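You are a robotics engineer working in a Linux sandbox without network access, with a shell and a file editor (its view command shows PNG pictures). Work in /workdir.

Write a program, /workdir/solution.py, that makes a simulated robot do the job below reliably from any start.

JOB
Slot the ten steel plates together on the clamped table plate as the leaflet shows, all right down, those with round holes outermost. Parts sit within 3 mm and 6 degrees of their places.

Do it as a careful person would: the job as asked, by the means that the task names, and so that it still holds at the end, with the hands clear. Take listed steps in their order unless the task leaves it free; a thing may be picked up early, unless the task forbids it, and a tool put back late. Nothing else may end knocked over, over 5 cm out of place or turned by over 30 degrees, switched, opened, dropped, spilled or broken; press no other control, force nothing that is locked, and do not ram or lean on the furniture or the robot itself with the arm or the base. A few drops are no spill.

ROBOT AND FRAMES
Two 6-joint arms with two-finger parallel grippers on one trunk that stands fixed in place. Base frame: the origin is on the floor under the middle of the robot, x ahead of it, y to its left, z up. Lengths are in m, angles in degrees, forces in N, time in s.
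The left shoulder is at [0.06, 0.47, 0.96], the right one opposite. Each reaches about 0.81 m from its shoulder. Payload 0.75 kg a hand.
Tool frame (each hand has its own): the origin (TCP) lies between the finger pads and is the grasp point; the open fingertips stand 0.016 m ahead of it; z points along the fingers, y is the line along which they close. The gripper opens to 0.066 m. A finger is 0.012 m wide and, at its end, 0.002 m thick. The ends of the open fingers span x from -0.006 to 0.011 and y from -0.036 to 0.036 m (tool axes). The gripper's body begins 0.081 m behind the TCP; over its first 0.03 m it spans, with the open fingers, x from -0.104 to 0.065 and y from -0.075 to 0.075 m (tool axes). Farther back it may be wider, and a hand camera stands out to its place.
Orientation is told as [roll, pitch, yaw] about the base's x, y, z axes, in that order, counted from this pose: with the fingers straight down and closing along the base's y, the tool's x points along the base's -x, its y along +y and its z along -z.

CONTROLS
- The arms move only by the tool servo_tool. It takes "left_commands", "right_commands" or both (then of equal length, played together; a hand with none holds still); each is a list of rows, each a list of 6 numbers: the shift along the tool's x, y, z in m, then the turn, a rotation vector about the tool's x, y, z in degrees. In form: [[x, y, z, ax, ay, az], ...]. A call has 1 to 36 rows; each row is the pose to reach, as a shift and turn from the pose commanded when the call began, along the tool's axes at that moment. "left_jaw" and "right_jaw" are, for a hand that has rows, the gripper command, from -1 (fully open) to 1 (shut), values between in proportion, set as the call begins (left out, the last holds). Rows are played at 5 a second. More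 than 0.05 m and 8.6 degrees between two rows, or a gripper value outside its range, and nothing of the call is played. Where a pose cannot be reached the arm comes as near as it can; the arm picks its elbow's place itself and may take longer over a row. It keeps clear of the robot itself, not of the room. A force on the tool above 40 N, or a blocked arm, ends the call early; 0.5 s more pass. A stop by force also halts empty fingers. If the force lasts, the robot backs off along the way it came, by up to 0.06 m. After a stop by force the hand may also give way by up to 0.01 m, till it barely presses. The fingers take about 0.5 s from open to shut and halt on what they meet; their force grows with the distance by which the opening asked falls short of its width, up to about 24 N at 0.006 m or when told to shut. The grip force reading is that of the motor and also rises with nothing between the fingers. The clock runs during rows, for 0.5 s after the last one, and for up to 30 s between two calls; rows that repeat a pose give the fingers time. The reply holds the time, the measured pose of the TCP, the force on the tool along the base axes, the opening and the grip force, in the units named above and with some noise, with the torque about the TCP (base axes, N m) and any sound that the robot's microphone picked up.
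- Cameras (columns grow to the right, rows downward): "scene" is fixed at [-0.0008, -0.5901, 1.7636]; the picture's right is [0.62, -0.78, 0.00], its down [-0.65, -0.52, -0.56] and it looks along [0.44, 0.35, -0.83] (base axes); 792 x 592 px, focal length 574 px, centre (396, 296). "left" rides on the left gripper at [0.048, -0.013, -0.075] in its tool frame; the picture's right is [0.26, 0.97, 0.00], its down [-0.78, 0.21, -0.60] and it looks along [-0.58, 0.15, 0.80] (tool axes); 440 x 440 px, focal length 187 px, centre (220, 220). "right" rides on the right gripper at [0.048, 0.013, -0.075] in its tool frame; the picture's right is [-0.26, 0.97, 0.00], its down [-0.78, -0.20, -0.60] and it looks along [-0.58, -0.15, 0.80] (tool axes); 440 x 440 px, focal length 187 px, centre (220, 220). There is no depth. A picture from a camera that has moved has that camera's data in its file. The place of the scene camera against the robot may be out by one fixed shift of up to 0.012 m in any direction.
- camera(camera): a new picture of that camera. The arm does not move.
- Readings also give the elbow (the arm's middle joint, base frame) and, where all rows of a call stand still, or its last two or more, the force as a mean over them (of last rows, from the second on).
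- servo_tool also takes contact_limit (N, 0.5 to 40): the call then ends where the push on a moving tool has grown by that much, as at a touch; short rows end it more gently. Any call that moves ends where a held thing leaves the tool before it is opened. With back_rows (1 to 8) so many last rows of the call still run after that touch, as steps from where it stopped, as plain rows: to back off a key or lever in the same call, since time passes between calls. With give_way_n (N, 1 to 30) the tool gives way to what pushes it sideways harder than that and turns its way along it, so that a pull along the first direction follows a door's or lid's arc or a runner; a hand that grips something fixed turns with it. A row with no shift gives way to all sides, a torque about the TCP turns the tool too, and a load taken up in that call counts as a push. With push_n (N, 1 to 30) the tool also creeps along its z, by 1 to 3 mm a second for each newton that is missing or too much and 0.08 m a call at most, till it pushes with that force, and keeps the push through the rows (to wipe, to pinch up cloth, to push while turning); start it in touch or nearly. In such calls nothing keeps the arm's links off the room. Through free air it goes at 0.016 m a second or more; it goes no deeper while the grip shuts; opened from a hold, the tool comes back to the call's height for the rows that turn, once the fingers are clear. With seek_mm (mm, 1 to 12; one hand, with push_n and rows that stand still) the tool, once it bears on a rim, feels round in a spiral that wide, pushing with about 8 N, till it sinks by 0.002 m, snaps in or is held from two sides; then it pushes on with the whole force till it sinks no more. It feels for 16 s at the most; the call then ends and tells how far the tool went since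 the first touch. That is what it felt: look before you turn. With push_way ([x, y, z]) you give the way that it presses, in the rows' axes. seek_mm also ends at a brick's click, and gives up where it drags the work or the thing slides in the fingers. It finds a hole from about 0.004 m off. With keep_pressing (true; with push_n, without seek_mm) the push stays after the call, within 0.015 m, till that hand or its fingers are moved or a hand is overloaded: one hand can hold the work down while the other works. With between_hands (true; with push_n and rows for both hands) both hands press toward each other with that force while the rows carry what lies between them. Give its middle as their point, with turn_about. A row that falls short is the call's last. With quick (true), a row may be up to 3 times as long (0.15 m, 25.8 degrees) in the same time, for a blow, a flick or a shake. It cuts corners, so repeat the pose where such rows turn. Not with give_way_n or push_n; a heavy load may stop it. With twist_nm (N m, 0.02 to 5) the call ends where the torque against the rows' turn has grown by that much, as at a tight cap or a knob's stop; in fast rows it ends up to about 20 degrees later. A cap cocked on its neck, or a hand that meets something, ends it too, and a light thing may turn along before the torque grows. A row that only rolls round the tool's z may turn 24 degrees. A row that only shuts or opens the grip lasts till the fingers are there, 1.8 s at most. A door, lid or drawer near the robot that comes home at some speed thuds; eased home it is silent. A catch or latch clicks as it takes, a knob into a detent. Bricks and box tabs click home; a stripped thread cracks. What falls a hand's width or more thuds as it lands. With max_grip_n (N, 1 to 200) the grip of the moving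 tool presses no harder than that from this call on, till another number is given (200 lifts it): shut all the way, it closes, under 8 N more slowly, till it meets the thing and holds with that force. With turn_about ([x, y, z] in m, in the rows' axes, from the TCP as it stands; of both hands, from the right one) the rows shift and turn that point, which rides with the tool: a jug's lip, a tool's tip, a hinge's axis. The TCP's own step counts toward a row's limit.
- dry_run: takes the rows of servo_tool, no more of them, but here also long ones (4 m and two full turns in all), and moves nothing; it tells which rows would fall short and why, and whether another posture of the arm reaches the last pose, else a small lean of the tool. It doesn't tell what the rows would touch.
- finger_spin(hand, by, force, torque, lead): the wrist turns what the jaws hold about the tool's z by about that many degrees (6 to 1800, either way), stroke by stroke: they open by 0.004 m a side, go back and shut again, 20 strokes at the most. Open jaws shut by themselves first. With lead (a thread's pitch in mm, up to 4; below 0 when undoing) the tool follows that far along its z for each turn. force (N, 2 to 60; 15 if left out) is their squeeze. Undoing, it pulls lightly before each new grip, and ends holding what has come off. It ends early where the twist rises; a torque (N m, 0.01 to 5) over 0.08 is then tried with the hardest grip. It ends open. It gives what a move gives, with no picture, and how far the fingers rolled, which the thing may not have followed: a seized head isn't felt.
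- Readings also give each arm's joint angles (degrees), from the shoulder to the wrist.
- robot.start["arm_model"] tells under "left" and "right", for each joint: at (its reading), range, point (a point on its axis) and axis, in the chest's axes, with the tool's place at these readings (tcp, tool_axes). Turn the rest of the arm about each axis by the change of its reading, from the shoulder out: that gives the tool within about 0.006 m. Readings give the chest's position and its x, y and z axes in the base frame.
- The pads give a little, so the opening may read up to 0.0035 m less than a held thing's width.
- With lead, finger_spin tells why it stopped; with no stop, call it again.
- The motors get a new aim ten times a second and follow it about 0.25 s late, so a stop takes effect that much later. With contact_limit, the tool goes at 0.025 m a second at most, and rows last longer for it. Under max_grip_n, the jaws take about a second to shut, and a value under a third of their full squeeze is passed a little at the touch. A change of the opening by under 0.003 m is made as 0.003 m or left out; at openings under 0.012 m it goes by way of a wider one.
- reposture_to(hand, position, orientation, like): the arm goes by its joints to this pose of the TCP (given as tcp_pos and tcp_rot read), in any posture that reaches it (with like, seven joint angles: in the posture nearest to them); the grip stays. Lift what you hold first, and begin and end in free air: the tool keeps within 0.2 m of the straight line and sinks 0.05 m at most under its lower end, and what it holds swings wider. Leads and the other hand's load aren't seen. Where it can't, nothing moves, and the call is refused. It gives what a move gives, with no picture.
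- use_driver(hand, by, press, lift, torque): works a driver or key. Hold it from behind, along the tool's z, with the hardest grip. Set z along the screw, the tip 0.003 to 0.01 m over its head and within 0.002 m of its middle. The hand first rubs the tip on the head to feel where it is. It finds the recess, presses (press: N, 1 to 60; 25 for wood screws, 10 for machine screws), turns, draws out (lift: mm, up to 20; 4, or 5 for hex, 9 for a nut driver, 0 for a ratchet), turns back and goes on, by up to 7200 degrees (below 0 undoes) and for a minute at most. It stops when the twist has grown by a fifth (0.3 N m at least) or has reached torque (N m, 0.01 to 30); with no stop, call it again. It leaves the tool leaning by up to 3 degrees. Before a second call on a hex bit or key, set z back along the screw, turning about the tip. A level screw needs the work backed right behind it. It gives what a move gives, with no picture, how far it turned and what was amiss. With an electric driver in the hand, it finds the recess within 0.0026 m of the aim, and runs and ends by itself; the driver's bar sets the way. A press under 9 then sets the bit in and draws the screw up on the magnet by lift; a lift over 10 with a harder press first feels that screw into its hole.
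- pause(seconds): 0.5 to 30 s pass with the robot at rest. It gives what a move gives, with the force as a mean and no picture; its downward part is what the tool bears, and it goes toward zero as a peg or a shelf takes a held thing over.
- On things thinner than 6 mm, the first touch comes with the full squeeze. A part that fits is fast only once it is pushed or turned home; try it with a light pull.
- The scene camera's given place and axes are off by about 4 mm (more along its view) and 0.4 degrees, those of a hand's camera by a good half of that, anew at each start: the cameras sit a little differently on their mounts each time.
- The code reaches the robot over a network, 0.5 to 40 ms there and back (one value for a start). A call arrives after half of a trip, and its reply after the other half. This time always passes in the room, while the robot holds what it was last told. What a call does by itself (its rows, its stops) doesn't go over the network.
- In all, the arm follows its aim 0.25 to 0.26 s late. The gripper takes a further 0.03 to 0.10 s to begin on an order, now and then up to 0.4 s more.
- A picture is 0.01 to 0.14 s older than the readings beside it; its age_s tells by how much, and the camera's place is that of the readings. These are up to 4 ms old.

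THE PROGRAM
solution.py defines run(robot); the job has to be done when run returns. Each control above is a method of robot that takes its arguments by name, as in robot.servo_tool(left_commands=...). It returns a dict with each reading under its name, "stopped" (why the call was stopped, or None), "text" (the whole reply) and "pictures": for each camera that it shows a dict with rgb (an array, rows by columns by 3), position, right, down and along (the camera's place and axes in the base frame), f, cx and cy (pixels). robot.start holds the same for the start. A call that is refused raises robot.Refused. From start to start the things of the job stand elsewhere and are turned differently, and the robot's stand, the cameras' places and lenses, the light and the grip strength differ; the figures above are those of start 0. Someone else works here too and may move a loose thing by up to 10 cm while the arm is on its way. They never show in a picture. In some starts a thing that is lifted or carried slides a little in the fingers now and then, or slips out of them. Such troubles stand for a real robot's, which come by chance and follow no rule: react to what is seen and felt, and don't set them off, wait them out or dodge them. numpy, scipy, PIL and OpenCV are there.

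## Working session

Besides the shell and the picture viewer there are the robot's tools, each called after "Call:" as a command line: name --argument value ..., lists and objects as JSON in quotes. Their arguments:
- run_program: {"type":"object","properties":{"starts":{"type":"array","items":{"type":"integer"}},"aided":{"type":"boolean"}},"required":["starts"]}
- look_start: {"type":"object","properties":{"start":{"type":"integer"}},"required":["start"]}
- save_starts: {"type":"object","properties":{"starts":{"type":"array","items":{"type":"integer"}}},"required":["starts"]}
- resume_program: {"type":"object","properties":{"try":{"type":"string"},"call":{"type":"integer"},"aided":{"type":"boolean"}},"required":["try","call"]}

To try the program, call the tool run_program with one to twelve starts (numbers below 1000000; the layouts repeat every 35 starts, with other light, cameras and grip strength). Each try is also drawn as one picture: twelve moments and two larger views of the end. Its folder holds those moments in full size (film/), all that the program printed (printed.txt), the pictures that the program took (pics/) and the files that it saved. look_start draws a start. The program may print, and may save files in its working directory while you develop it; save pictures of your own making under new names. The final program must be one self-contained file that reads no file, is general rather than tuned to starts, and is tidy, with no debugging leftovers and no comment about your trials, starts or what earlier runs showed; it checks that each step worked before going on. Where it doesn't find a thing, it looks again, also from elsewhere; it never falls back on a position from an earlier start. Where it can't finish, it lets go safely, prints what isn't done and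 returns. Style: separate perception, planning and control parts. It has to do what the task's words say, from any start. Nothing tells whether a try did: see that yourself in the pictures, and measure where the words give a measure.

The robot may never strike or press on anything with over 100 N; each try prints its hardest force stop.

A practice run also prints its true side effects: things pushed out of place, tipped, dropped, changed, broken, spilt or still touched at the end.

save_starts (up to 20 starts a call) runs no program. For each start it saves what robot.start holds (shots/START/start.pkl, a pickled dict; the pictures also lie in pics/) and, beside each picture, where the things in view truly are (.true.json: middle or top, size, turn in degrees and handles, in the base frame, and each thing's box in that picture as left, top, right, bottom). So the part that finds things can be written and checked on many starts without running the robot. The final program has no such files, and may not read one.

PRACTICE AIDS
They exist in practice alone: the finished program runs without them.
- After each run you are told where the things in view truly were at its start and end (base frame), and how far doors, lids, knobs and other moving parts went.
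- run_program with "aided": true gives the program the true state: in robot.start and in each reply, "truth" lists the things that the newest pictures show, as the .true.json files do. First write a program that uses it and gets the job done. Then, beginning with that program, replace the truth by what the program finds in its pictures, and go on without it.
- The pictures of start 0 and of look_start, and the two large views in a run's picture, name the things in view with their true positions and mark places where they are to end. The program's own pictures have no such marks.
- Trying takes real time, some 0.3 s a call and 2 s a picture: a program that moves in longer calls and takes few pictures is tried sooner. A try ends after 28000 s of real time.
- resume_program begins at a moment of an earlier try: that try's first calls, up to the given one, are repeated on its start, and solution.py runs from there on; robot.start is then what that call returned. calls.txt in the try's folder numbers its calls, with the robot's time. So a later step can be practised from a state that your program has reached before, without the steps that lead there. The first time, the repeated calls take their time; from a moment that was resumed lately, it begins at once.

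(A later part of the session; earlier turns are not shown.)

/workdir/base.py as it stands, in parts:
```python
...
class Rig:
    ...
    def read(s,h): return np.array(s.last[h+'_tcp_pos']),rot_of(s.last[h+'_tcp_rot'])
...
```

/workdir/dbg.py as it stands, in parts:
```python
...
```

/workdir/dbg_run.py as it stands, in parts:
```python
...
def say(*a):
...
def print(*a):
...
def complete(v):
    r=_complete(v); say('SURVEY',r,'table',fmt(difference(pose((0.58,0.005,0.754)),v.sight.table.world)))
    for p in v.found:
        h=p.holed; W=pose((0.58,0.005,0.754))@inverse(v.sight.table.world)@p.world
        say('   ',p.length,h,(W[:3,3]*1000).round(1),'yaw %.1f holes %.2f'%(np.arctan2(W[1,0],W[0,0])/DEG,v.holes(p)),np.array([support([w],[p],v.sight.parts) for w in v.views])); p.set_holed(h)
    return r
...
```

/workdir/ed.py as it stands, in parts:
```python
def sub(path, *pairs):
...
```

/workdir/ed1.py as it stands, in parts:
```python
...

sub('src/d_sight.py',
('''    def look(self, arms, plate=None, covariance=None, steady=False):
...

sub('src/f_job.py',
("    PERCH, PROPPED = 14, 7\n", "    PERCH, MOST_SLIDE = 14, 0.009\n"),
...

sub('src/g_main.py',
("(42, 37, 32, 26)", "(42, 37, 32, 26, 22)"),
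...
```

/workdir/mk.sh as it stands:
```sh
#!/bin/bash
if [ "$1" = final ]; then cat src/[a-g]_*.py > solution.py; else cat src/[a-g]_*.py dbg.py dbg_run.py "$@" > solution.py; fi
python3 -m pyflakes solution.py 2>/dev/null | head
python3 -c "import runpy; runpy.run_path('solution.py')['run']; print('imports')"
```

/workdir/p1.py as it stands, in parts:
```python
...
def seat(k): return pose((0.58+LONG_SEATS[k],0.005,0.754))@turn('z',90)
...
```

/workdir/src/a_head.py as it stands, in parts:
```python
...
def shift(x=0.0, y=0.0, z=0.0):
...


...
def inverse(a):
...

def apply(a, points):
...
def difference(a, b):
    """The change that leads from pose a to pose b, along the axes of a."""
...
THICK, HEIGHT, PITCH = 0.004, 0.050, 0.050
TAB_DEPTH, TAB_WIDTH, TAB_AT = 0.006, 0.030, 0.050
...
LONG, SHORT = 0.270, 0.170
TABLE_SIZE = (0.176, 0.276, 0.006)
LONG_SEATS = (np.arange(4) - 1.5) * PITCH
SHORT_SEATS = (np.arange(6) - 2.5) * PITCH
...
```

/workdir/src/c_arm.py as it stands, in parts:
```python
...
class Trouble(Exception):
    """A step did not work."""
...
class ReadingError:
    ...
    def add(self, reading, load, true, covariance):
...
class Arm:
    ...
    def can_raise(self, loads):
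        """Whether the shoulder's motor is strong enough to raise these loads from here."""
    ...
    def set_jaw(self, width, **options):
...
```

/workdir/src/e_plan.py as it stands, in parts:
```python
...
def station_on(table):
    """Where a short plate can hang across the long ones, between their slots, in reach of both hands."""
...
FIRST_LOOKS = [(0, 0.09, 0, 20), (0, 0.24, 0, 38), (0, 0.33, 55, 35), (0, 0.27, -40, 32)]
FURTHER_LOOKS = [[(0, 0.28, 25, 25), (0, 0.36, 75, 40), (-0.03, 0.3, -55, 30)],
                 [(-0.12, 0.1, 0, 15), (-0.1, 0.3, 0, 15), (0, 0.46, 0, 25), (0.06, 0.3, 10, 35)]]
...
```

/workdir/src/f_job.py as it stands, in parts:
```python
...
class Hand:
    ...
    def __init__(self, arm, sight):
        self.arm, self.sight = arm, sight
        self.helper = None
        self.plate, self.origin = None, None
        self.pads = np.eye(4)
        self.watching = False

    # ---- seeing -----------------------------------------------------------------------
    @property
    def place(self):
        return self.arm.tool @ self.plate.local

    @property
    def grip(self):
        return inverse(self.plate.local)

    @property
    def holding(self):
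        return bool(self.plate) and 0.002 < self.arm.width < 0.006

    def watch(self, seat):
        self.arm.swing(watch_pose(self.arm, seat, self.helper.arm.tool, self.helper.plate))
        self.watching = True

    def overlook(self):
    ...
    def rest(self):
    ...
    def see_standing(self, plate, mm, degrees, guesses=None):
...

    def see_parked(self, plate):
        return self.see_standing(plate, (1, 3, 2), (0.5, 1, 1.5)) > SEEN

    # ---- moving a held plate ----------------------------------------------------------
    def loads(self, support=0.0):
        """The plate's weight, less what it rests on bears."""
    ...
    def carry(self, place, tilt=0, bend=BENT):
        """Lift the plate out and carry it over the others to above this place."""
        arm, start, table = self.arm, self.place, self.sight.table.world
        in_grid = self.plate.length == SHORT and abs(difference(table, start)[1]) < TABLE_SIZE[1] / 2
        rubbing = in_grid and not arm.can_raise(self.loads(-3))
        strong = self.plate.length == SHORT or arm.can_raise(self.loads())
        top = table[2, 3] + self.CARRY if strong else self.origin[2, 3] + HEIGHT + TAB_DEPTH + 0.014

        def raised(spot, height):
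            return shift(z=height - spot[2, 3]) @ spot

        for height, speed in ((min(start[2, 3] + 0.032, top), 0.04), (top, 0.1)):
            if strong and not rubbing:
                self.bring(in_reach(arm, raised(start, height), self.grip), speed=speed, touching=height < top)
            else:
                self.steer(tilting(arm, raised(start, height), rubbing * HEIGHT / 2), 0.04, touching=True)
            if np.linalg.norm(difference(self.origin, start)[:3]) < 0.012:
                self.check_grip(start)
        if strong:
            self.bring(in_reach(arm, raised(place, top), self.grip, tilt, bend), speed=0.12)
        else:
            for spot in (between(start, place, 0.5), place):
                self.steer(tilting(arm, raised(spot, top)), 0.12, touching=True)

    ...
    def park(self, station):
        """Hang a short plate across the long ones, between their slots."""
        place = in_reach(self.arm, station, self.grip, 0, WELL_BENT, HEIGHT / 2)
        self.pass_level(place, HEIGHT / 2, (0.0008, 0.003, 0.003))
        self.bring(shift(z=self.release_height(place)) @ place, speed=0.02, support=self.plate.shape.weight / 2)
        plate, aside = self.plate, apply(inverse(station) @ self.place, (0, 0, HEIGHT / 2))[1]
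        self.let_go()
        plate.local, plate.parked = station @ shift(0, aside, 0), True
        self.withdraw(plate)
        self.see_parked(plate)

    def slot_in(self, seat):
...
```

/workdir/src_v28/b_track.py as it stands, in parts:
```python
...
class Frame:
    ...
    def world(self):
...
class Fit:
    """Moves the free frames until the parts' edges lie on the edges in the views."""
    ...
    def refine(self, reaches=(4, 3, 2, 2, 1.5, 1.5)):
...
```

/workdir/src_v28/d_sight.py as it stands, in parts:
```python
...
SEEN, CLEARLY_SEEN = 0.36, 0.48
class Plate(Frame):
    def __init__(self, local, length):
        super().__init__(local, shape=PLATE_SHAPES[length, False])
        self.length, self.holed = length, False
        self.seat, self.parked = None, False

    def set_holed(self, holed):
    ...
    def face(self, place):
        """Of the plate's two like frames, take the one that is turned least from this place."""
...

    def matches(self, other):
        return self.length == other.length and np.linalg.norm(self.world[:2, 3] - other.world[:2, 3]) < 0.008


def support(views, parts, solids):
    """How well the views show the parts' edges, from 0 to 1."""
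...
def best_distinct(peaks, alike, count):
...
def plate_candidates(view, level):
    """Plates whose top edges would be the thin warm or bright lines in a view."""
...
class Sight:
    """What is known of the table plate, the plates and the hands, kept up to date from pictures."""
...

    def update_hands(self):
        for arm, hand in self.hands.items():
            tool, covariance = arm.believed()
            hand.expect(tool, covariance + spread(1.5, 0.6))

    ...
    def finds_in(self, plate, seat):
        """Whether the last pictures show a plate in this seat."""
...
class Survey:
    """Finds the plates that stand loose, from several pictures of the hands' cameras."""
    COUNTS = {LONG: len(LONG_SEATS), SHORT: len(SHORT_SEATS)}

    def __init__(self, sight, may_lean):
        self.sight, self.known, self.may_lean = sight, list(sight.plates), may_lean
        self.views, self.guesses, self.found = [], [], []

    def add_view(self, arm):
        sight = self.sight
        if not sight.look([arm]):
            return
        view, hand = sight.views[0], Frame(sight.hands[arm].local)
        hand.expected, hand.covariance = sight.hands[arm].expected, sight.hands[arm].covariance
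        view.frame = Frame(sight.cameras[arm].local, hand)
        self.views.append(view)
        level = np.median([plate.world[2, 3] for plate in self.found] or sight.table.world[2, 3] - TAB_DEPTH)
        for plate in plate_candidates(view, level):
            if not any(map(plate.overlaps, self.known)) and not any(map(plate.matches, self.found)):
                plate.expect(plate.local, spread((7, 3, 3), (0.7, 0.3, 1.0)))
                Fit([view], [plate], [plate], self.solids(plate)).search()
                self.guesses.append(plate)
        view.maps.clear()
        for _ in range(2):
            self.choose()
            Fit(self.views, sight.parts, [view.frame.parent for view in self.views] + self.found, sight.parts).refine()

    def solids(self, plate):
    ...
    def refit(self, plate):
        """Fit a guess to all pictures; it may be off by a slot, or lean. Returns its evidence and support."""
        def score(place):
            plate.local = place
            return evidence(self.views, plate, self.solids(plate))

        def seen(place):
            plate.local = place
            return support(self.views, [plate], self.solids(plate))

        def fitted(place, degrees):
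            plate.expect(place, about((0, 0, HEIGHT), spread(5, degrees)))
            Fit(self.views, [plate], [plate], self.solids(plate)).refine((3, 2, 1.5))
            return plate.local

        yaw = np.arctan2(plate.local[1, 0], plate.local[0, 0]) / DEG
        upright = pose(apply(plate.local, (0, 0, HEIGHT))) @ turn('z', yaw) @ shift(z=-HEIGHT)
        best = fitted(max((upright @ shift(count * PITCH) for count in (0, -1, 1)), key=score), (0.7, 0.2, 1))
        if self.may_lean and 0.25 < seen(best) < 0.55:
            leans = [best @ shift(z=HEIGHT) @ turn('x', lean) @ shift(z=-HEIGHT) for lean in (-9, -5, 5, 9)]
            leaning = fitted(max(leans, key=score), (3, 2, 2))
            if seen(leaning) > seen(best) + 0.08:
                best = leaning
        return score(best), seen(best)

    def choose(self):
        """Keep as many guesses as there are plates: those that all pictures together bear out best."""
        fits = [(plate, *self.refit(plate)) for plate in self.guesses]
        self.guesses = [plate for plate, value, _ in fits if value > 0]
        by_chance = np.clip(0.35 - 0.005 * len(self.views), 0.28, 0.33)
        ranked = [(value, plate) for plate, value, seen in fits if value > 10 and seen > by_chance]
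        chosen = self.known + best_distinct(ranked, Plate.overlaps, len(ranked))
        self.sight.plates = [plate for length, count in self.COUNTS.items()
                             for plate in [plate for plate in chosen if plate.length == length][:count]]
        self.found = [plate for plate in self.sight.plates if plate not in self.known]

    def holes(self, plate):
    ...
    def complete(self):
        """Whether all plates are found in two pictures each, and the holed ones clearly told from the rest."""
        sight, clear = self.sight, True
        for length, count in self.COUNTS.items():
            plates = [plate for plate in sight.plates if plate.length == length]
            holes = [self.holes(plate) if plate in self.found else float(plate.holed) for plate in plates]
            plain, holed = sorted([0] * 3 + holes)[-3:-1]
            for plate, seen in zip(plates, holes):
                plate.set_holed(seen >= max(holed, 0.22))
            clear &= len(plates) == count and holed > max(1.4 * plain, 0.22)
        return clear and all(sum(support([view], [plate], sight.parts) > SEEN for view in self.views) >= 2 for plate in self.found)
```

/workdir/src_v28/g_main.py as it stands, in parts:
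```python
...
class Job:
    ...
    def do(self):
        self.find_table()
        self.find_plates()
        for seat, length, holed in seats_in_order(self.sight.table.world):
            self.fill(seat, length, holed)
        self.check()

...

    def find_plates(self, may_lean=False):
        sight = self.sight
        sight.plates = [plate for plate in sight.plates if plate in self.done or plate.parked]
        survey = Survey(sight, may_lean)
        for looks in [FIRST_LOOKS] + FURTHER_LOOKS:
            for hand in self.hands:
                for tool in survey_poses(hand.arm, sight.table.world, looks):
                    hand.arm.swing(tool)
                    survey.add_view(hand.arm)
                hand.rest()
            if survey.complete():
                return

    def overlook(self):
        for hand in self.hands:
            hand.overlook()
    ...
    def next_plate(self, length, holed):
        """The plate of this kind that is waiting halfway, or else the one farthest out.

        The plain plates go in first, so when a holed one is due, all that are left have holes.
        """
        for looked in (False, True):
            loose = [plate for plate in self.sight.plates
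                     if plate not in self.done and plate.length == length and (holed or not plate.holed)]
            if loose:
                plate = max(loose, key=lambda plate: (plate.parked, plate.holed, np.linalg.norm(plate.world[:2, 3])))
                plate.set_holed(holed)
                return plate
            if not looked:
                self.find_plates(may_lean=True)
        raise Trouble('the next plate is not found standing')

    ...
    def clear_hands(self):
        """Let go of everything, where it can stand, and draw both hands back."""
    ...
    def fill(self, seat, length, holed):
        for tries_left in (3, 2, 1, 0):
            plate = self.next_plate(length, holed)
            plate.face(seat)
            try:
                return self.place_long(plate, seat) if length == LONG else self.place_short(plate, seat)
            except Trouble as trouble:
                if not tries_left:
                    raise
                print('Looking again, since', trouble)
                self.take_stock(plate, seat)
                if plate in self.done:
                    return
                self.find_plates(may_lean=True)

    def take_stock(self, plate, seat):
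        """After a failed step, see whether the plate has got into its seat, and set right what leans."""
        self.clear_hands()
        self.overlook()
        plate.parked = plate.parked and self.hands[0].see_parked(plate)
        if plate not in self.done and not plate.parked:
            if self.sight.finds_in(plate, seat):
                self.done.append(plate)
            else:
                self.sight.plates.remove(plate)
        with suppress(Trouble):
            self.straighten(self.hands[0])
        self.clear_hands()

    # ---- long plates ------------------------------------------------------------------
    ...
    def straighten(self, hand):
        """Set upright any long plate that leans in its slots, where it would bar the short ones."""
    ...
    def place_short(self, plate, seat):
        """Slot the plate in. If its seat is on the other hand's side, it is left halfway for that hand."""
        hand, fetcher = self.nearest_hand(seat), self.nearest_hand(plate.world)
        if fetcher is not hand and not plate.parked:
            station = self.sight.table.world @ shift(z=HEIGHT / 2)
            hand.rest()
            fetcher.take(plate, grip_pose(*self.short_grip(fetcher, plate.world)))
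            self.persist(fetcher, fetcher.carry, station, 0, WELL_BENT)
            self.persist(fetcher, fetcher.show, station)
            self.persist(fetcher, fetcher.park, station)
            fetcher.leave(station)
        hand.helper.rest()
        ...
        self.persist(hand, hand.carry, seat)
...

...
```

```bash
cd /workdir && cat > /tmp/e2.py <<'E'
exec(open('ed.py').read())
sub('src/d_sight.py',
 ("        self.seat, self.parked = None, False\n", "        self.seat, self.parked, self.likely = None, False, True\n"),
 ('''    def matches(self, other):
''', '''    def abreast(self, other):
        """Whether two plates stand side by side, as in one rack."""
        along, _, up = np.abs(apply(inverse(other.world) @ self.world, self.corners)).T
        return np.abs(along - other.length / 2).max() < 0.008 and up.max() < 0.005

    def matches(self, other):
'''),
 ('''    @property
    def down(self):
        """Whether both ends of the plate are right down in its seat."""
        corners = [(x, 0, 0) for x in (-self.length / 2, self.length / 2)]
        offsets = apply(inverse(self.seat) @ self.world, corners) - corners
''', '''    @property
    def corners(self):
        return [(x, 0, 0) for x in (-self.length / 2, self.length / 2)]

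    @property
    def down(self):
        """Whether both ends of the plate are right down in its seat."""
        offsets = apply(inverse(self.seat) @ self.world, self.corners) - self.corners
'''),
 ('''    @property
    def unbraced(self):''', '''    @property
    def loose(self):
        return [plate for plate in self.plates if plate not in self.slotted]

    @property
    def unbraced(self):'''),
 ('''    def update_hands(self):''', '''    def over_table(self, place):
        return (np.abs(difference(self.table.world, place)[:2]) < np.array(TABLE_SIZE[:2]) / 2).all()

    def update_hands(self):'''),
 ('''    """Finds the plates that stand loose, from several pictures of the hands' cameras."""
    COUNTS = {LONG: len(LONG_SEATS), SHORT: len(SHORT_SEATS)}

    def __init__(self, sight, may_lean):
        self.sight, self.known, self.may_lean = sight, list(sight.plates), may_lean
        self.views, self.guesses, self.found = [], [], []
''', '''    """Finds the plates that stand loose anew, from several pictures of the hands' cameras.

    The places where plates were last seen are tried as well, and so are those where an upset one may stand or lean.
    """
    COUNTS = {LONG: len(LONG_SEATS), SHORT: len(SHORT_SEATS)}

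    def __init__(self, sight, upset):
        self.sight, self.upset, self.hints = sight, upset, sight.loose + list(upset)
        self.views, self.guesses = [], []
        sight.plates = list(sight.slotted)
'''),
 ('''        level = np.median([plate.world[2, 3] for plate in self.found] or sight.table.world[2, 3] - TAB_DEPTH)
        for plate in plate_candidates(view, level):
            if not any(map(plate.overlaps, self.known)) and not any(map(plate.matches, self.found)):
''', '''        levels = [plate.world[2, 3] for plate in sight.loose if plate.likely and not sight.over_table(plate.world)]
        candidates = plate_candidates(view, np.median(levels or sight.table.world[2, 3] - TAB_DEPTH))
        for plate in candidates + [Plate(hint.world, hint.length) for hint in self.hints]:
            if not any(map(plate.overlaps, sight.slotted)) and not any(map(plate.matches, sight.loose)):
'''),
 ('''            Fit(self.views, sight.parts, [view.frame.parent for view in self.views] + self.found, sight.parts).refine()
''', '''            Fit(self.views, sight.parts, [view.frame.parent for view in self.views] + sight.loose, sight.parts).refine()
'''),
 ("        if self.may_lean and 0.25 < seen(best) < 0.55:\n", "        if any(map(plate.overlaps, self.upset)) and 0.25 < seen(best) < 0.55:\n"),
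 ('''        """Keep as many guesses as there are plates: those that all pictures together bear out best."""
''', '''        """Keep as many guesses as there are plates: those that all pictures bear out best, stray ones last."""
'''),
 ('''        chosen = self.known + best_distinct(ranked, Plate.overlaps, len(ranked))
        self.sight.plates = [plate for length, count in self.COUNTS.items()
                             for plate in [plate for plate in chosen if plate.length == length][:count]]
        self.found = [plate for plate in self.sight.plates if plate not in self.known]
''', '''        found = best_distinct(ranked, Plate.overlaps, len(ranked))
        for plate in found:
            plate.likely = any(plate.abreast(other) for other in found + self.hints if other is not plate)
        chosen = self.sight.slotted + sorted(found, key=lambda plate: not plate.likely)
        self.sight.plates = [plate for length, count in self.COUNTS.items()
                             for plate in [plate for plate in chosen if plate.length == length][:count]]
'''),
 ("if plate in self.found else", "if plate in sight.loose else"),
 ('''        return clear and all(sum(support([view], [plate], sight.parts) > SEEN for view in self.views) >= 2 for plate in self.found)
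''', '''        sightings = [sum(support([view], [plate], sight.parts) > SEEN for view in self.views) for plate in sight.loose]
        return clear and min(sightings, default=2) >= 2 and all(plate.likely for plate in sight.loose)
'''))
sub('src/f_job.py',
 ('''        in_grid = self.plate.length == SHORT and abs(difference(table, start)[1]) < TABLE_SIZE[1] / 2
        rubbing = in_grid and not arm.can_raise(self.loads(-3))
''', '''        rubbing = self.plate.length == SHORT and self.sight.over_table(start) and not arm.can_raise(self.loads(-3))
'''),
 ('''    def see_parked(self, plate):
        return self.see_standing(plate, (1, 3, 2), (0.5, 1, 1.5)) > SEEN

''', ''),
 ('''        self.see_parked(plate)
''', '''        self.see_standing(plate, (1, 3, 2), (0.5, 1, 1.5))
'''))
sub('src/g_main.py',
 ('''    def find_plates(self, may_lean=False):
        sight = self.sight
        sight.plates = [plate for plate in sight.plates if plate in self.done or plate.parked]
        survey = Survey(sight, may_lean)
        for looks in [FIRST_LOOKS] + FURTHER_LOOKS:
''', '''    def find_plates(self, upset=()):
        sight, survey = self.sight, Survey(self.sight, upset)
        self.rest()
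        for looks in [FIRST_LOOKS] + FURTHER_LOOKS:
'''),
 ('''            if survey.complete():
                return
''', '''            if survey.complete():
                break
        for plate in sight.loose:
            plate.parked = plate.length == SHORT and sight.over_table(plate.world)
'''),
 ('''            loose = [plate for plate in self.sight.plates
                     if plate not in self.done and plate.length == length and (holed or not plate.holed)]
            if loose:
                plate = max(loose, key=lambda plate: (plate.parked, plate.holed, np.linalg.norm(plate.world[:2, 3])))
''', '''            loose = [plate for plate in self.sight.loose if plate.length == length and (holed or not plate.holed)]
            if loose:
                plate = max(loose, key=lambda one: (one.likely, one.parked, one.holed, np.hypot(*one.world[:2, 3])))
'''),
 ('''                self.find_plates(may_lean=True)
        raise''', '''                self.find_plates()
        raise'''),
 ('''            plate.face(seat)
            try:''', '''            plate.face(seat)
            source = plate.world
            try:'''),
 ('''                self.take_stock(plate, seat)
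                if plate in self.done:
                    return
                self.find_plates(may_lean=True)

    def take_stock(self, plate, seat):
        """After a failed step, see whether the plate has got into its seat, and set right what leans."""
        self.clear_hands()
        self.overlook()
        plate.parked = plate.parked and self.hands[0].see_parked(plate)
        if plate not in self.done and not plate.parked:
            if self.sight.finds_in(plate, seat):
                self.done.append(plate)
            else:
                self.sight.plates.remove(plate)
        with suppress(Trouble):
            self.straighten(self.hands[0])
        self.clear_hands()
''', '''                self.take_stock(plate, source, seat)
                if any(other.seat is seat for other in self.done):
                    return

    def take_stock(self, plate, source, seat):
        """After a failed step, see where the plate has got to, and set right what leans."""
        self.clear_hands()
        self.overlook()
        if plate not in self.done:
            if self.sight.finds_in(plate, seat):
                self.done.append(plate)
            else:
                self.search_for(plate, source, seat)
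                self.overlook()
        with suppress(Trouble):
            self.straighten(self.hands[0])
        self.clear_hands()

    def search_for(self, lost, source, seat):
        places = [source, seat] + [station_on(self.sight.table.world)] * (lost.length == SHORT)
        self.sight.plates.remove(lost)
        self.find_plates([Plate(place, lost.length) for place in places])
        for plate in self.sight.loose:
            plate.face(seat)
            plate.seat = seat
            if plate.down:
                plate.set_holed(lost.holed)
                self.done.append(plate)
'''),
 ("            station = self.sight.table.world @ shift(z=HEIGHT / 2)\n", "            station = station_on(self.sight.table.world)\n"))
sub('dbg_run.py', ("for p in v.found:", "for p in v.sight.loose:"), ("say('   ',p.length,h,", "say('   ',p.length,h,'' if p.likely else 'STRAY',"))
E
python3 /tmp/e2.py && ./mk.sh && grep -n "see_parked\|\.found\|\.known\|may_lean" src/*.py
```

```text
imports
```

```bash
cd /workdir && cat > inj.py <<'E'
ONCE=set()
def once(k):
    r=k not in ONCE; ONCE.add(k); return r
_cg=Hand.check_grip
def cg(h,start):
    if (h.plate.parked and once('parked')) or (h.plate.length==LONG and len(h.sight.slotted)==1 and once('long')):
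        h.arm.set_jaw(0.009); raise Trouble('injected slip')
    _cg(h,start)
Hand.check_grip=cg
_su=Hand.stand_up
def su(h,plate,*a,**k):
    if len(h.sight.slotted)==3 and once('near'): raise Trouble('injected before stand_up')
    _su(h,plate,*a,**k)
Hand.stand_up=su
_fi=Sight.finds_in
def fi(s,p,seat):
    r=_fi(s,p,seat); say('FINDS_IN',r,support(s.views,[p],s.parts),support(s.views,[s.table]+s.slotted,s.parts)); return False
Sight.finds_in=fi
_fill=Job.fill
def fill(j,*a):
    if len(j.done)<7: _fill(j,*a)
Job.fill=fill
E
./mk.sh inj.py && OMP_NUM_THREADS=1 timeout 500 python3 t15.py runs/028_start17 62; tail -22 /tmp/sm/log.txt | cut -c1-200; grep -A10 SURVEY /tmp/sm/log.txt | cut -c1-150
```

```text
imports
> creep c46
   go l [ 2.6  2.1  0.1 -0.3 -0.1  0.4] q [ 33.  67.  36.  30.  49. 109.] F [16.0, -8.4, 6.1] w 0.0038
#15 c49  l surprise [-2.9 -1.7 -1.  -0.  -0.4 -0.6] sup 0.71 r surprise [-0.3  0.1  0.1  0.  -0.1  0. ] sup 0.70
      plate moved [ 0.2 -0.1 -0.2 -0.  -0.3  0.1] sup [0.77 0.83] off [  0.4   0.6   1.8 -14.4   0.   -0. ] tabs [[1.0, -4.4], [1.0, -4.5]]
> let_go c49
> stand_up c50
   go l [-0.2  0.2  0.2  0.1  0.1 -0. ] q [ 33.  67.  36.  31.  46. 106.] F [3.7, -3.0, -2.9] w 0.0138
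#16 c53  l surprise [-0.8 -1.  -0.4  0.  -0.  -0.2] sup 0.71 r surprise [ 0.3  0.1 -0.1 -0.   0.1  0. ] sup 0.72
      plate moved [ 0.4  0.4  0.1  0.5 -0.   0. ] sup [0.76 0.82] off [ 0.4  0.4  0.1  0.5 -0.   0. ] tabs [[2.4, -5.9], [2.4, -5.9]]
> withdraw c53
   go l [ 0.7 -0.1 -1.5 -0.1  0.2  0.1] q [ 33.  64.  33.  29.  50. 109.] F [0.3, -0.8, -4.7] w 0.0167
> straighten c54
#17 c56  l surprise [ 1.3 -0.  -0.8  0.1  0.3  0.3] sup 0.65 r surprise [ 0.  -0.  -0.1  0.   0.  -0. ] sup 0.72
   go l [-0.1 -1.  -0.2 -0.  -0.1  0.1] q [ 33.  61.  30.  26.  55. 113.] F [2.6, -0.3, -4.9] w 0.0167
=== plate [0.51 0.31 0.74] to [0.56 0.   0.75] call 58
> reach_for c58
   go l [ 0.8  1.  -0.4 -0.1 -0.3 -0. ] q [ 2. 31. 97. 45. 57. 68.] F [2.2, -0.6, 3.3] w 0.0197
#18 c60  l surprise [-4.   0.3  0.6 -1.2  0.6 -2.3] sup 0.77
      plate moved [ 0.   0.1  0.  -0.  -0.   0. ] sup [0.73] off [305.   53.5  -6.1   0.   -0.    0.1] tabs [[55.4, -12.1], [55.6, -12.1]]
   go l [ 0.5  0.  -1.3 -0.2  0.  -0.2] q [ 2. 33. 98. 46. 53. 67.] F [-0.4, -0.5, 3.0] w 0.0197
#19 c62  l surprise [-0.1 -0.4  0.4 -0.3  0.1 -0.3] sup 0.74
      plate moved [ 0. -0. -0.  0. -0. -0.] sup [0.73] off [305.   53.5  -6.1   0.1  -0.    0.1] tabs [[55.4, -12.1], [55.5, -12.1]]
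SURVEY True table [ 9.4 -4.4 -4.4  0.   0.  -0.6]
    0.27 True  [553.6 310.1 748. ] yaw 90.0 holes 0.68 [0.75 0.76 0.7  0.7  0.   0.   0.   0.  ]
    0.27 False  [501.6 310.  747.9] yaw 90.1 holes 0.04 [0.55 0.59 0.57 0.5  0.   0.   0.   0.  ]
    0.27 True  [605.6 310.2 748.1] yaw 90.0 holes 0.67 [0.71 0.72 0.69 0.71 0.   0.   0.   0.  ]
    0.27 False  [657.9 310.4 747.9] yaw 90.0 holes 0.05 [0.56 0.42 0.44 0.58 0.37 0.   0.   0.  ]
    0.17 True  [ 579.8 -277.3  748. ] yaw -0.0 holes 0.73 [0.   0.   0.   0.   0.7  0.69 0.73 0.69]
    0.17 False  [ 579.8 -185.   748.2] yaw -180.0 holes 0.14 [0.   0.   0.   0.   0.57 0.66 0.59 0.68]
    0.17 False  [ 579.8 -323.1  748.1] yaw 0.0 holes 0.13 [0.   0.   0.   0.   0.5  0.58 0.62 0.53]
    0.17 False  [ 579.8 -231.2  748.1] yaw -0.0 holes 0.09 [0.   0.   0.   0.   0.57 0.77 0.55 0.61]
    0.17 True  [ 579.7 -369.2  748.1] yaw -180.0 holes 0.73 [0.   0.   0.   0.   0.64 0.65 0.74 0.56]
    0.17 False  [ 579.8 -415.1  748.3] yaw -180.0 holes 0.15 [0.   0.   0.   0.   0.41 0.54 0.7  0.39]limit
```

Call:
run_program --starts '[25,23,13]' --aided true

```text
start 25: the program ran to its end; ended at 1510 s after 644 calls; force stops 0; side effects: none; picture: runs/029_start25/film.png
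truly, at the start (base frame, m): long holed plate middle [0.606, 0.31, 0.77], turned -90.0 degrees; long plain rib middle [0.502, 0.31, 0.77], turned -90.0 degrees; long plain rib middle [0.658, 0.31, 0.77], turned -90.0 degrees; long holed plate middle [0.554, 0.31, 0.77], turned -90.0 degrees; short holed plate middle [0.58, -0.277, 0.773], turned 0.0 degrees; short plain rib middle [0.58, -0.185, 0.773], turned 0.0 degrees; short plain rib middle [0.58, -0.231, 0.773], turned 0.0 degrees; short plain rib middle [0.58, -0.323, 0.773], turned 0.0 degrees; short plain rib middle [0.58, -0.415, 0.773], turned 0.0 degrees; short holed plate middle [0.58, -0.369, 0.773], turned 0.0 degrees; green tray middle [0.6, -0.625, 0.757], turned -90.0 degrees
truly, at the end (base frame, m): long holed plate middle [0.655, 0.005, 0.776], turned -90.0 degrees; long plain rib middle [0.555, 0.005, 0.776], turned -90.0 degrees; long plain rib middle [0.605, 0.005, 0.776], turned -90.0 degrees; long holed plate middle [0.505, 0.005, 0.776], turned -90.0 degrees; short holed plate middle [0.58, -0.277, 0.773], turned 0.0 degrees; short plain rib middle [0.58, -0.185, 0.773], turned 0.0 degrees; short plain rib middle [0.58, 0.03, 0.779], turned 0.0 degrees; short plain rib middle [0.58, 0.08, 0.779], turned 0.0 degrees; short plain rib middle [0.58, -0.07, 0.779], turned 0.0 degrees; short holed plate middle [0.58, -0.369, 0.773], turned 0.0 degrees
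Looking again, since injected slip
Looking again, since injected before stand_up
Looking again, since injected slip
Not done: 3 plates are not slotted in, and 0 are not right down.

start 23: the program ran to its end; ended at 1904 s after 273 calls; force stops 0; side effects: none; picture: runs/029_start23/film.png
truly, at the start (base frame, m): long holed plate middle [0.606, 0.31, 0.77], turned -90.0 degrees; long plain rib middle [0.502, 0.31, 0.77], turned -90.0 degrees; long plain rib middle [0.658, 0.31, 0.77], turned -90.0 degrees; long holed plate middle [0.554, 0.31, 0.77], turned -90.0 degrees; short holed plate middle [0.58, -0.277, 0.773], turned 0.0 degrees; short plain rib middle [0.58, -0.185, 0.773], turned 0.0 degrees; short plain rib middle [0.58, -0.231, 0.773], turned 0.0 degrees; short plain rib middle [0.58, -0.323, 0.773], turned 0.0 degrees; short plain rib middle [0.58, -0.415, 0.773], turned 0.0 degrees; short holed plate middle [0.58, -0.369, 0.773], turned 0.0 degrees
truly, at the end (base frame, m): long holed plate middle [0.606, 0.31, 0.77], turned -90.0 degrees; long plain rib middle [0.522, 0.311, 0.762], turned -90.0 degrees; long plain rib middle [0.605, 0.006, 0.776], turned -90.0 degrees; long holed plate middle [0.554, 0.31, 0.77], turned -90.0 degrees; short holed plate middle [0.58, -0.277, 0.773], turned 0.0 degrees; short plain rib middle [0.58, -0.185, 0.773], turned 0.0 degrees; short plain rib middle [0.58, -0.231, 0.773], turned 0.0 degrees; short plain rib middle [0.58, -0.323, 0.773], turned 0.0 degrees; short plain rib middle [0.58, -0.415, 0.773], turned 0.0 degrees; short holed plate middle [0.58, -0.369, 0.773], turned 0.0 degrees; green tray middle [0.6, -0.625, 0.757], turned -90.0 degrees
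Looking again, since injected slip
Looking again, since a place is out of the right arm's reach
Giving up, since the next plate is not found standing
Not done: 9 plates are not slotted in, and 0 are not right down.

start 13: the program ran to its end; ended at 1207 s after 181 calls; force stops 0; side effects: none; picture: runs/029_start13/film.png
truly, at the start (base frame, m): long holed plate middle [0.606, 0.31, 0.77], turned -90.0 degrees; long plain rib middle [0.502, 0.31, 0.77], turned -90.0 degrees; long plain rib middle [0.658, 0.31, 0.77], turned -90.0 degrees; long holed plate middle [0.554, 0.31, 0.77], turned -90.0 degrees; short holed plate middle [0.58, -0.277, 0.773], turned 0.0 degrees; short plain rib middle [0.58, -0.185, 0.773], turned 0.0 degrees; short plain rib middle [0.58, -0.231, 0.773], turned 0.0 degrees; short plain rib middle [0.58, -0.323, 0.773], turned 0.0 degrees; short plain rib middle [0.58, -0.415, 0.773], turned 0.0 degrees; short holed plate middle [0.58, -0.369, 0.773], turned 0.0 degrees
truly, at the end (base frame, m): long holed plate middle [0.606, 0.31, 0.77], turned -90.0 degrees; long plain rib middle [0.522, 0.309, 0.762], turned -90.0 degrees; long plain rib middle [0.605, 0.005, 0.776], turned -90.0 degrees; long holed plate middle [0.554, 0.31, 0.77], turned -90.0 degrees; short holed plate middle [0.58, -0.277, 0.773], turned 0.0 degrees; short plain rib middle [0.58, -0.185, 0.773], turned 0.0 degrees; short plain rib middle [0.58, -0.231, 0.773], turned 0.0 degrees; short plain rib middle [0.58, -0.323, 0.773], turned 0.0 degrees; short plain rib middle [0.58, -0.415, 0.773], turned 0.0 degrees; short holed plate middle [0.58, -0.369, 0.773], turned 0.0 degrees; green tray middle [0.6, -0.625, 0.757], turned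 -90.0 degrees
Looking again, since injected slip
Giving up, since the next plate is not found standing
Not done: 9 plates are not slotted in, and 0 are not right down.
```

```bash
cd /workdir && python3 - <<'E'
import glob,re
for fn in sorted(glob.glob('runs/0*_start*/log.txt')):
    L=open(fn).read().split('\n'); step=plate=''; n=0; takes=0; out=[]
    for i,l in enumerate(L):
        if l.startswith('> '): step=l; n=0; takes+=l.startswith('> close_on')
        if l.startswith('   go'): n+=1
        if l.startswith('==='): plate=l[10:]
        if 'STOPPED' in l:
            pr=[x for x in L[i:i+16] if x.startswith('PRINT') or 'stopped' in x]
            hand='left' if pr and 'left arm' in pr[0] else 'right'
            pos=[x for x in L[i:i+16] if x.startswith(hand+'_tcp_pos')]
            out.append('     %s %s move %d %s %s'%(plate,step,n,pos,(pr or [''])[0][45:125]))
    if takes>3: print(fn[5:17],'takes',takes)
    for o in out: print(o)
E
```

```text
012_start2/l takes 9
012_start3/l takes 5
012_start4/l takes 6
022_start10/ takes 6
     [0.61 0.31 0.73] to [0.66 0.01 0.74] call 110 > carry c187 move 4 ['right_tcp_pos: [0.402, -0.3017, 0.9999]'] 
     [0.61 0.37 0.74] to [0.66 0.01 0.74] call 217 > carry c288 move 3 ['right_tcp_pos: [0.4017, -0.3012, 1.0]'] 
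     [0.61 0.37 0.74] to [0.66 0.01 0.74] call 217 > carry c288 move 3 ['right_tcp_pos: [0.4017, -0.3012, 1.0]'] 
022_start11/ takes 4
     [0.66 0.35 0.75] to [ 0.61 -0.    0.75] call 23 > carry c30 move 3 ['left_tcp_pos: [0.6606, 0.2451, 0.9048]'] ed: stopped in row 6 (left hand): the force on the tool passed its limit at 40 N
     [0.66 0.35 0.75] to [ 0.61 -0.    0.75] call 23 > carry c35 move 0 ['right_tcp_pos: [0.4025, -0.2881, 0.9832]'] 
022_start25/ takes 14
     [0.61 0.32 0.72] to [0.66 0.01 0.72] call 115 > carry c121 move 0 ['left_tcp_pos: [0.6179, 0.3461, 0.8492]'] topped: stopped in row 7 (left hand): the held thing left the tool; the commande
     [ 0.58 -0.41  0.72] to [ 0.58 -0.06  0.72] call 257 > carry c266 move 0 ['right_tcp_pos: [0.5367, -0.4119, 0.8321]'] stopped: stopped in row 7 (right hand): the held thing left the tool; the comman
022_start4/l takes 5
022_start9/l takes 12
024_start10/ takes 14
024_start11/ takes 14
024_start13/ takes 15
     [ 0.57 -0.32  0.75] to [0.57 0.08 0.75] call 252 > carry c258 move 0 ['right_tcp_pos: [0.5336, -0.3027, 0.8309]'] stopped: stopped in row 7 (right hand): the held thing left the tool; the comman
024_start19/ takes 15
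     [ 0.58 -0.38  0.75] to [ 0.58 -0.13  0.75] call 454 > carry c460 move 0 ['right_tcp_pos: [0.539, -0.3611, 0.8267]'] stopped: stopped in row 7 (right hand): the held thing left the tool; the comman
024_start4/l takes 8
024_start9/l takes 14
025_start15/ takes 5
025_start17/ takes 13
     [ 0.59 -0.37  0.74] to [ 0.59 -0.12  0.75] call 472 > carry c478 move 2 ['right_tcp_pos: [0.533, -0.1897, 0.8846]'] stopped: stopped in row 9 (right hand): the held thing left the tool; the comman
     [ 0.59 -0.28  0.74] to [ 0.59 -0.12  0.75] call 543 > carry c555 move 0 ['right_tcp_pos: [0.5425, -0.2672, 0.8226]'] stopped: stopped in row 4 (right hand): the held thing left the tool; the comman
025_start18/ takes 14
025_start20/ takes 15
     [ 0.58 -0.19  0.74] to [ 0.58 -0.02  0.75] call 584 > carry c593 move 0 ['right_tcp_pos: [0.5348, -0.1808, 0.8248]'] stopped: stopped in row 6 (right hand): the held thing left the tool; the comman
     [ 0.58 -0.28  0.74] to [0.58 0.13 0.75] call 725 > carry c731 move 0 ['right_tcp_pos: [0.5356, -0.2756, 0.8377]'] stopped: stopped in row 8 (right hand): the held thing left the tool; the comman
025_start21/ takes 14
025_start22/ takes 14
025_start23/ takes 4
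     [0.61 0.32 0.75] to [0.66 0.01 0.75] call 127 > retreat c179 move 0 ['right_tcp_pos: [0.4019, -0.3015, 0.9859]'] 
025_start4/l takes 15
028_start15/ takes 15
     [0.54 0.31 0.74] to [0.5  0.01 0.74] call 163 > carry c170 move 0 ['left_tcp_pos: [0.5546, 0.3302, 0.8311]'] topped: stopped in row 8 (left hand): the held thing left the tool; the commande
028_start17/ takes 14
028_start19/ takes 15
028_start20/ takes 15
     [0.55 0.31 0.74] to [0.5  0.   0.75] call 180 > carry c187 move 0 ['left_tcp_pos: [0.5612, 0.3335, 0.8326]'] topped: stopped in row 7 (left hand): the held thing left the tool; the commande
028_start23/ takes 15
     [0.56 0.32 0.75] to [0.51 0.01 0.75] call 219 > stand_up c252 move 1 ['left_tcp_pos: [0.4968, 0.027, 0.8024]'] topped: stopped in row 6 (left hand): the held thing left the tool; the commande
     [0.51 0.01 0.75] to [0.51 0.01 0.75] call 286 > carry c298 move 1 ['left_tcp_pos: [0.5009, 0.0318, 0.8345]'] ed: stopped in row 7 (left hand): the arm was blocked; the commanded pose is now
028_start25/ takes 9
     [ 0.58 -0.32  0.72] to [0.58 0.09 0.73] call 289 > carry c329 move 0 ['left_tcp_pos: [0.5407, 0.016, 0.8627]'] topped: stopped in row 8 (left hand): the held thing left the tool; the commande
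     [ 0.58 -0.22  0.72] to [0.58 0.09 0.73] call 436 > carry c444 move 0 ['right_tcp_pos: [0.5389, -0.2305, 0.8289]'] stopped: stopped in row 7 (right hand): the held thing left the tool; the comman
029_start25/ takes 13
```

```bash
cd /workdir && grep -n -A14 "PRINT Looking again, since injected" runs/029_start13/log.txt | cut -c1-170 | head -40; grep -n -B8 "PRINT Looking again, since injected" runs/029_start13/log.txt | cut -c1-170 | head -10; ls runs/029_start13/*.jpg | sed -n 20,40p | tr '\n' ' '
```

```text
77:PRINT Looking again, since injected slip
78-> take_stock c67
79-> let_go c67
80-> retreat c68
81-   go l [-1.5 -0.3 -1.9 -0.1  0.   0.1] q [ 3. 26. 93. 39. 65. 75.] F [-2.3, 0.8, -5.5] w 0.0133
82-> retreat c71
83-#21 c75  l surprise [ 0.8 -0.6  1.3 -0.7 -0.8 -0.1] sup 0.68 r surprise [-2.7  3.4  5.  -0.1  0.5  0.9] sup 0.61
84-   FAULT [0.55 0.01 0.75] [  0.    0.    0.  -12.5   0.   -0. ]
85-FINDS_IN False 0.06314432557640275 0.6563855095116572
86-> find_plates c75
87-#22 c79  l surprise [-0.2  0.2 -0.2  0.3 -0.3  0.4] sup 0.72
88-#23 c81  l surprise [-2.3 -2.4  0.1  0.1 -0.4 -0.2] sup 0.57
89-#24 c83  l surprise [ 0.2  0.4 -1.3  0.2  0.2  0.1] sup 0.57
90-#25 c85  l surprise [ 0.1 -0.4 -0.   0.  -0.1  0. ] sup 0.60
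91-#26 c88  r surprise [-1.  -0.6 -1.1  0.2  0.1 -0.1] sup 0.65
69-   go l [ 1.5  0.2  1.4  0.2 -0.1  0. ] q [ 3. 34. 95. 42. 57. 68.] F [3.4, -0.1, 3.2] w 0.0196
70-#19 c62  l surprise [-0.4 -0.  -0.1 -0.   0.1 -0.1] sup 0.70
71-      plate moved [ 0.1 -0.  -0.1  0.   0.1 -0. ] sup [0.71] off [305.2  53.5  -5.8   0.2   0.1  -0. ] tabs [[55.5, -11.6], [55.5, -11.9]] ERR [-0.4  0.2  0.2] yaw -0.
72-   go l [ 0.5  0.9  0.5 -0.2 -0.  -0.1] q [ 3. 37. 96. 44. 55. 65.] F [3.6, -0.2, 2.9] w 0.0196
73-> close_on c63
74-#20 c65 GLANCE [-0.1  0.   0.   0.2  0.  -0.1] sup 0.75
75-> carry c65
76-   go l [-0.9 -1.1  0.4 -0.3  0.4  0. ] q [ 3. 33. 95. 42. 59. 69.] F [-1.8, 0.0, -10.6] w 0.0037
77:PRINT Looking again, since injected slip
runs/029_start13/f016_left.jpg runs/029_start13/f016_right.jpg runs/029_start13/f017_left.jpg runs/029_start13/f017_right.jpg runs/029_start13/f018_left.jpg runs/029_start13/f019_left.jpg runs/029_start13/f020_left.jpg runs/029_start13/f021_left.jpg runs/029_start13/f021_right.jpg runs/029_start13/f022_left.jpg runs/029_start13/f023_left.jpg runs/029_start13/f024_left.jpg runs/029_start13/f025_left.jpg runs/029_start13/f026_right.jpg runs/029_start13/f027_right.jpg runs/029_start13/f028_right.jpg runs/029_start13/f029_left.jpg runs/029_start13/f030_left.jpg runs/029_start13/f031_left.jpg runs/029_start13/f032_right.jpg runs/029_start13/f033_right.jpg 
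```

```bash
cd /workdir && grep -n "FINDS_IN\|SURVEY\|STRAY\|=== plate\|PRINT" runs/029_start25/log.txt | cut -c1-150; grep -n "STRAY" runs/029_start23/log.txt | cut -c1-200; cat > inj.py <<'E'
ONCE={}
def nth(k,n):
    ONCE[k]=ONCE.get(k,0)+1; return ONCE[k]==n
_ss=Hand.slide_since
def ss(h,before):
    s=_ss(h,before); k=len(h.sight.slotted),h.plate.parked
    if nth(k,{(0,False):1,(1,False):2,(2,False):2,(4,False):2,(5,True):1}.get(k,0)): return 0.0091
    return s
Hand.slide_since=ss
_fill=Job.fill
def fill(j,*a):
    if len(j.done)<6: _fill(j,*a)
Job.fill=fill
E
./mk.sh inj.py
```

```text
10:SURVEY True table [  3.6   7.3 -28.9   0.    0.    0. ]
21:=== plate [0.66 0.32 0.72] to [0.61 0.01 0.73] call 23
79:=== plate [0.51 0.32 0.72] to [0.56 0.01 0.73] call 73
92:PRINT Looking again, since injected slip
100:FINDS_IN False 0.0812189500842826 0.6617070140682685
109:SURVEY True table [  3.6   7.3 -28.9   0.    0.    0. ]
124:=== plate [0.51 0.32 0.72] to [0.56 0.01 0.73] call 116
174:=== plate [0.61 0.32 0.72] to [0.66 0.01 0.73] call 157
250:=== plate [0.56 0.32 0.72] to [0.51 0.01 0.73] call 221
295:PRINT Looking again, since injected before stand_up
302:FINDS_IN False 0.33664828492489773 0.6026342504920327
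311:SURVEY False table [  3.6   7.3 -28.9   0.    0.    0. ]
324:SURVEY False table [  3.6   7.3 -28.9   0.    0.    0. ]
339:SURVEY True table [  3.6   7.3 -28.9   0.    0.    0. ]
352:=== plate [0.5  0.01 0.73] to [0.51 0.01 0.73] call 324
403:=== plate [ 0.58 -0.41  0.72] to [ 0.58 -0.06  0.73] call 367
455:=== plate [ 0.58 -0.32  0.72] to [0.58 0.09 0.73] call 413
505:PRINT Looking again, since injected slip
513:FINDS_IN False 0.13522585384284022 0.5343207274108498
522:SURVEY True table [  3.6   7.3 -28.9   0.    0.    0. ]
533:=== plate [0.58 0.01 0.75] to [0.58 0.09 0.73] call 490
610:=== plate [ 0.58 -0.22  0.72] to [0.58 0.04 0.73] call 557
701:PRINT Not done: 3 plates are not slotted in, and 0 are not right down.
158:    0.27 False STRAY [ 586.5 -471.6  740.4] yaw -0.2 holes 0.13 [0.   0.   0.   0.   0.2  0.21 0.52 0.31 0.   0.28 0.   0.2  0.04 0.26 0.   0.   0.   0.   0.32 0.22 0.49 0.23]
imports
```

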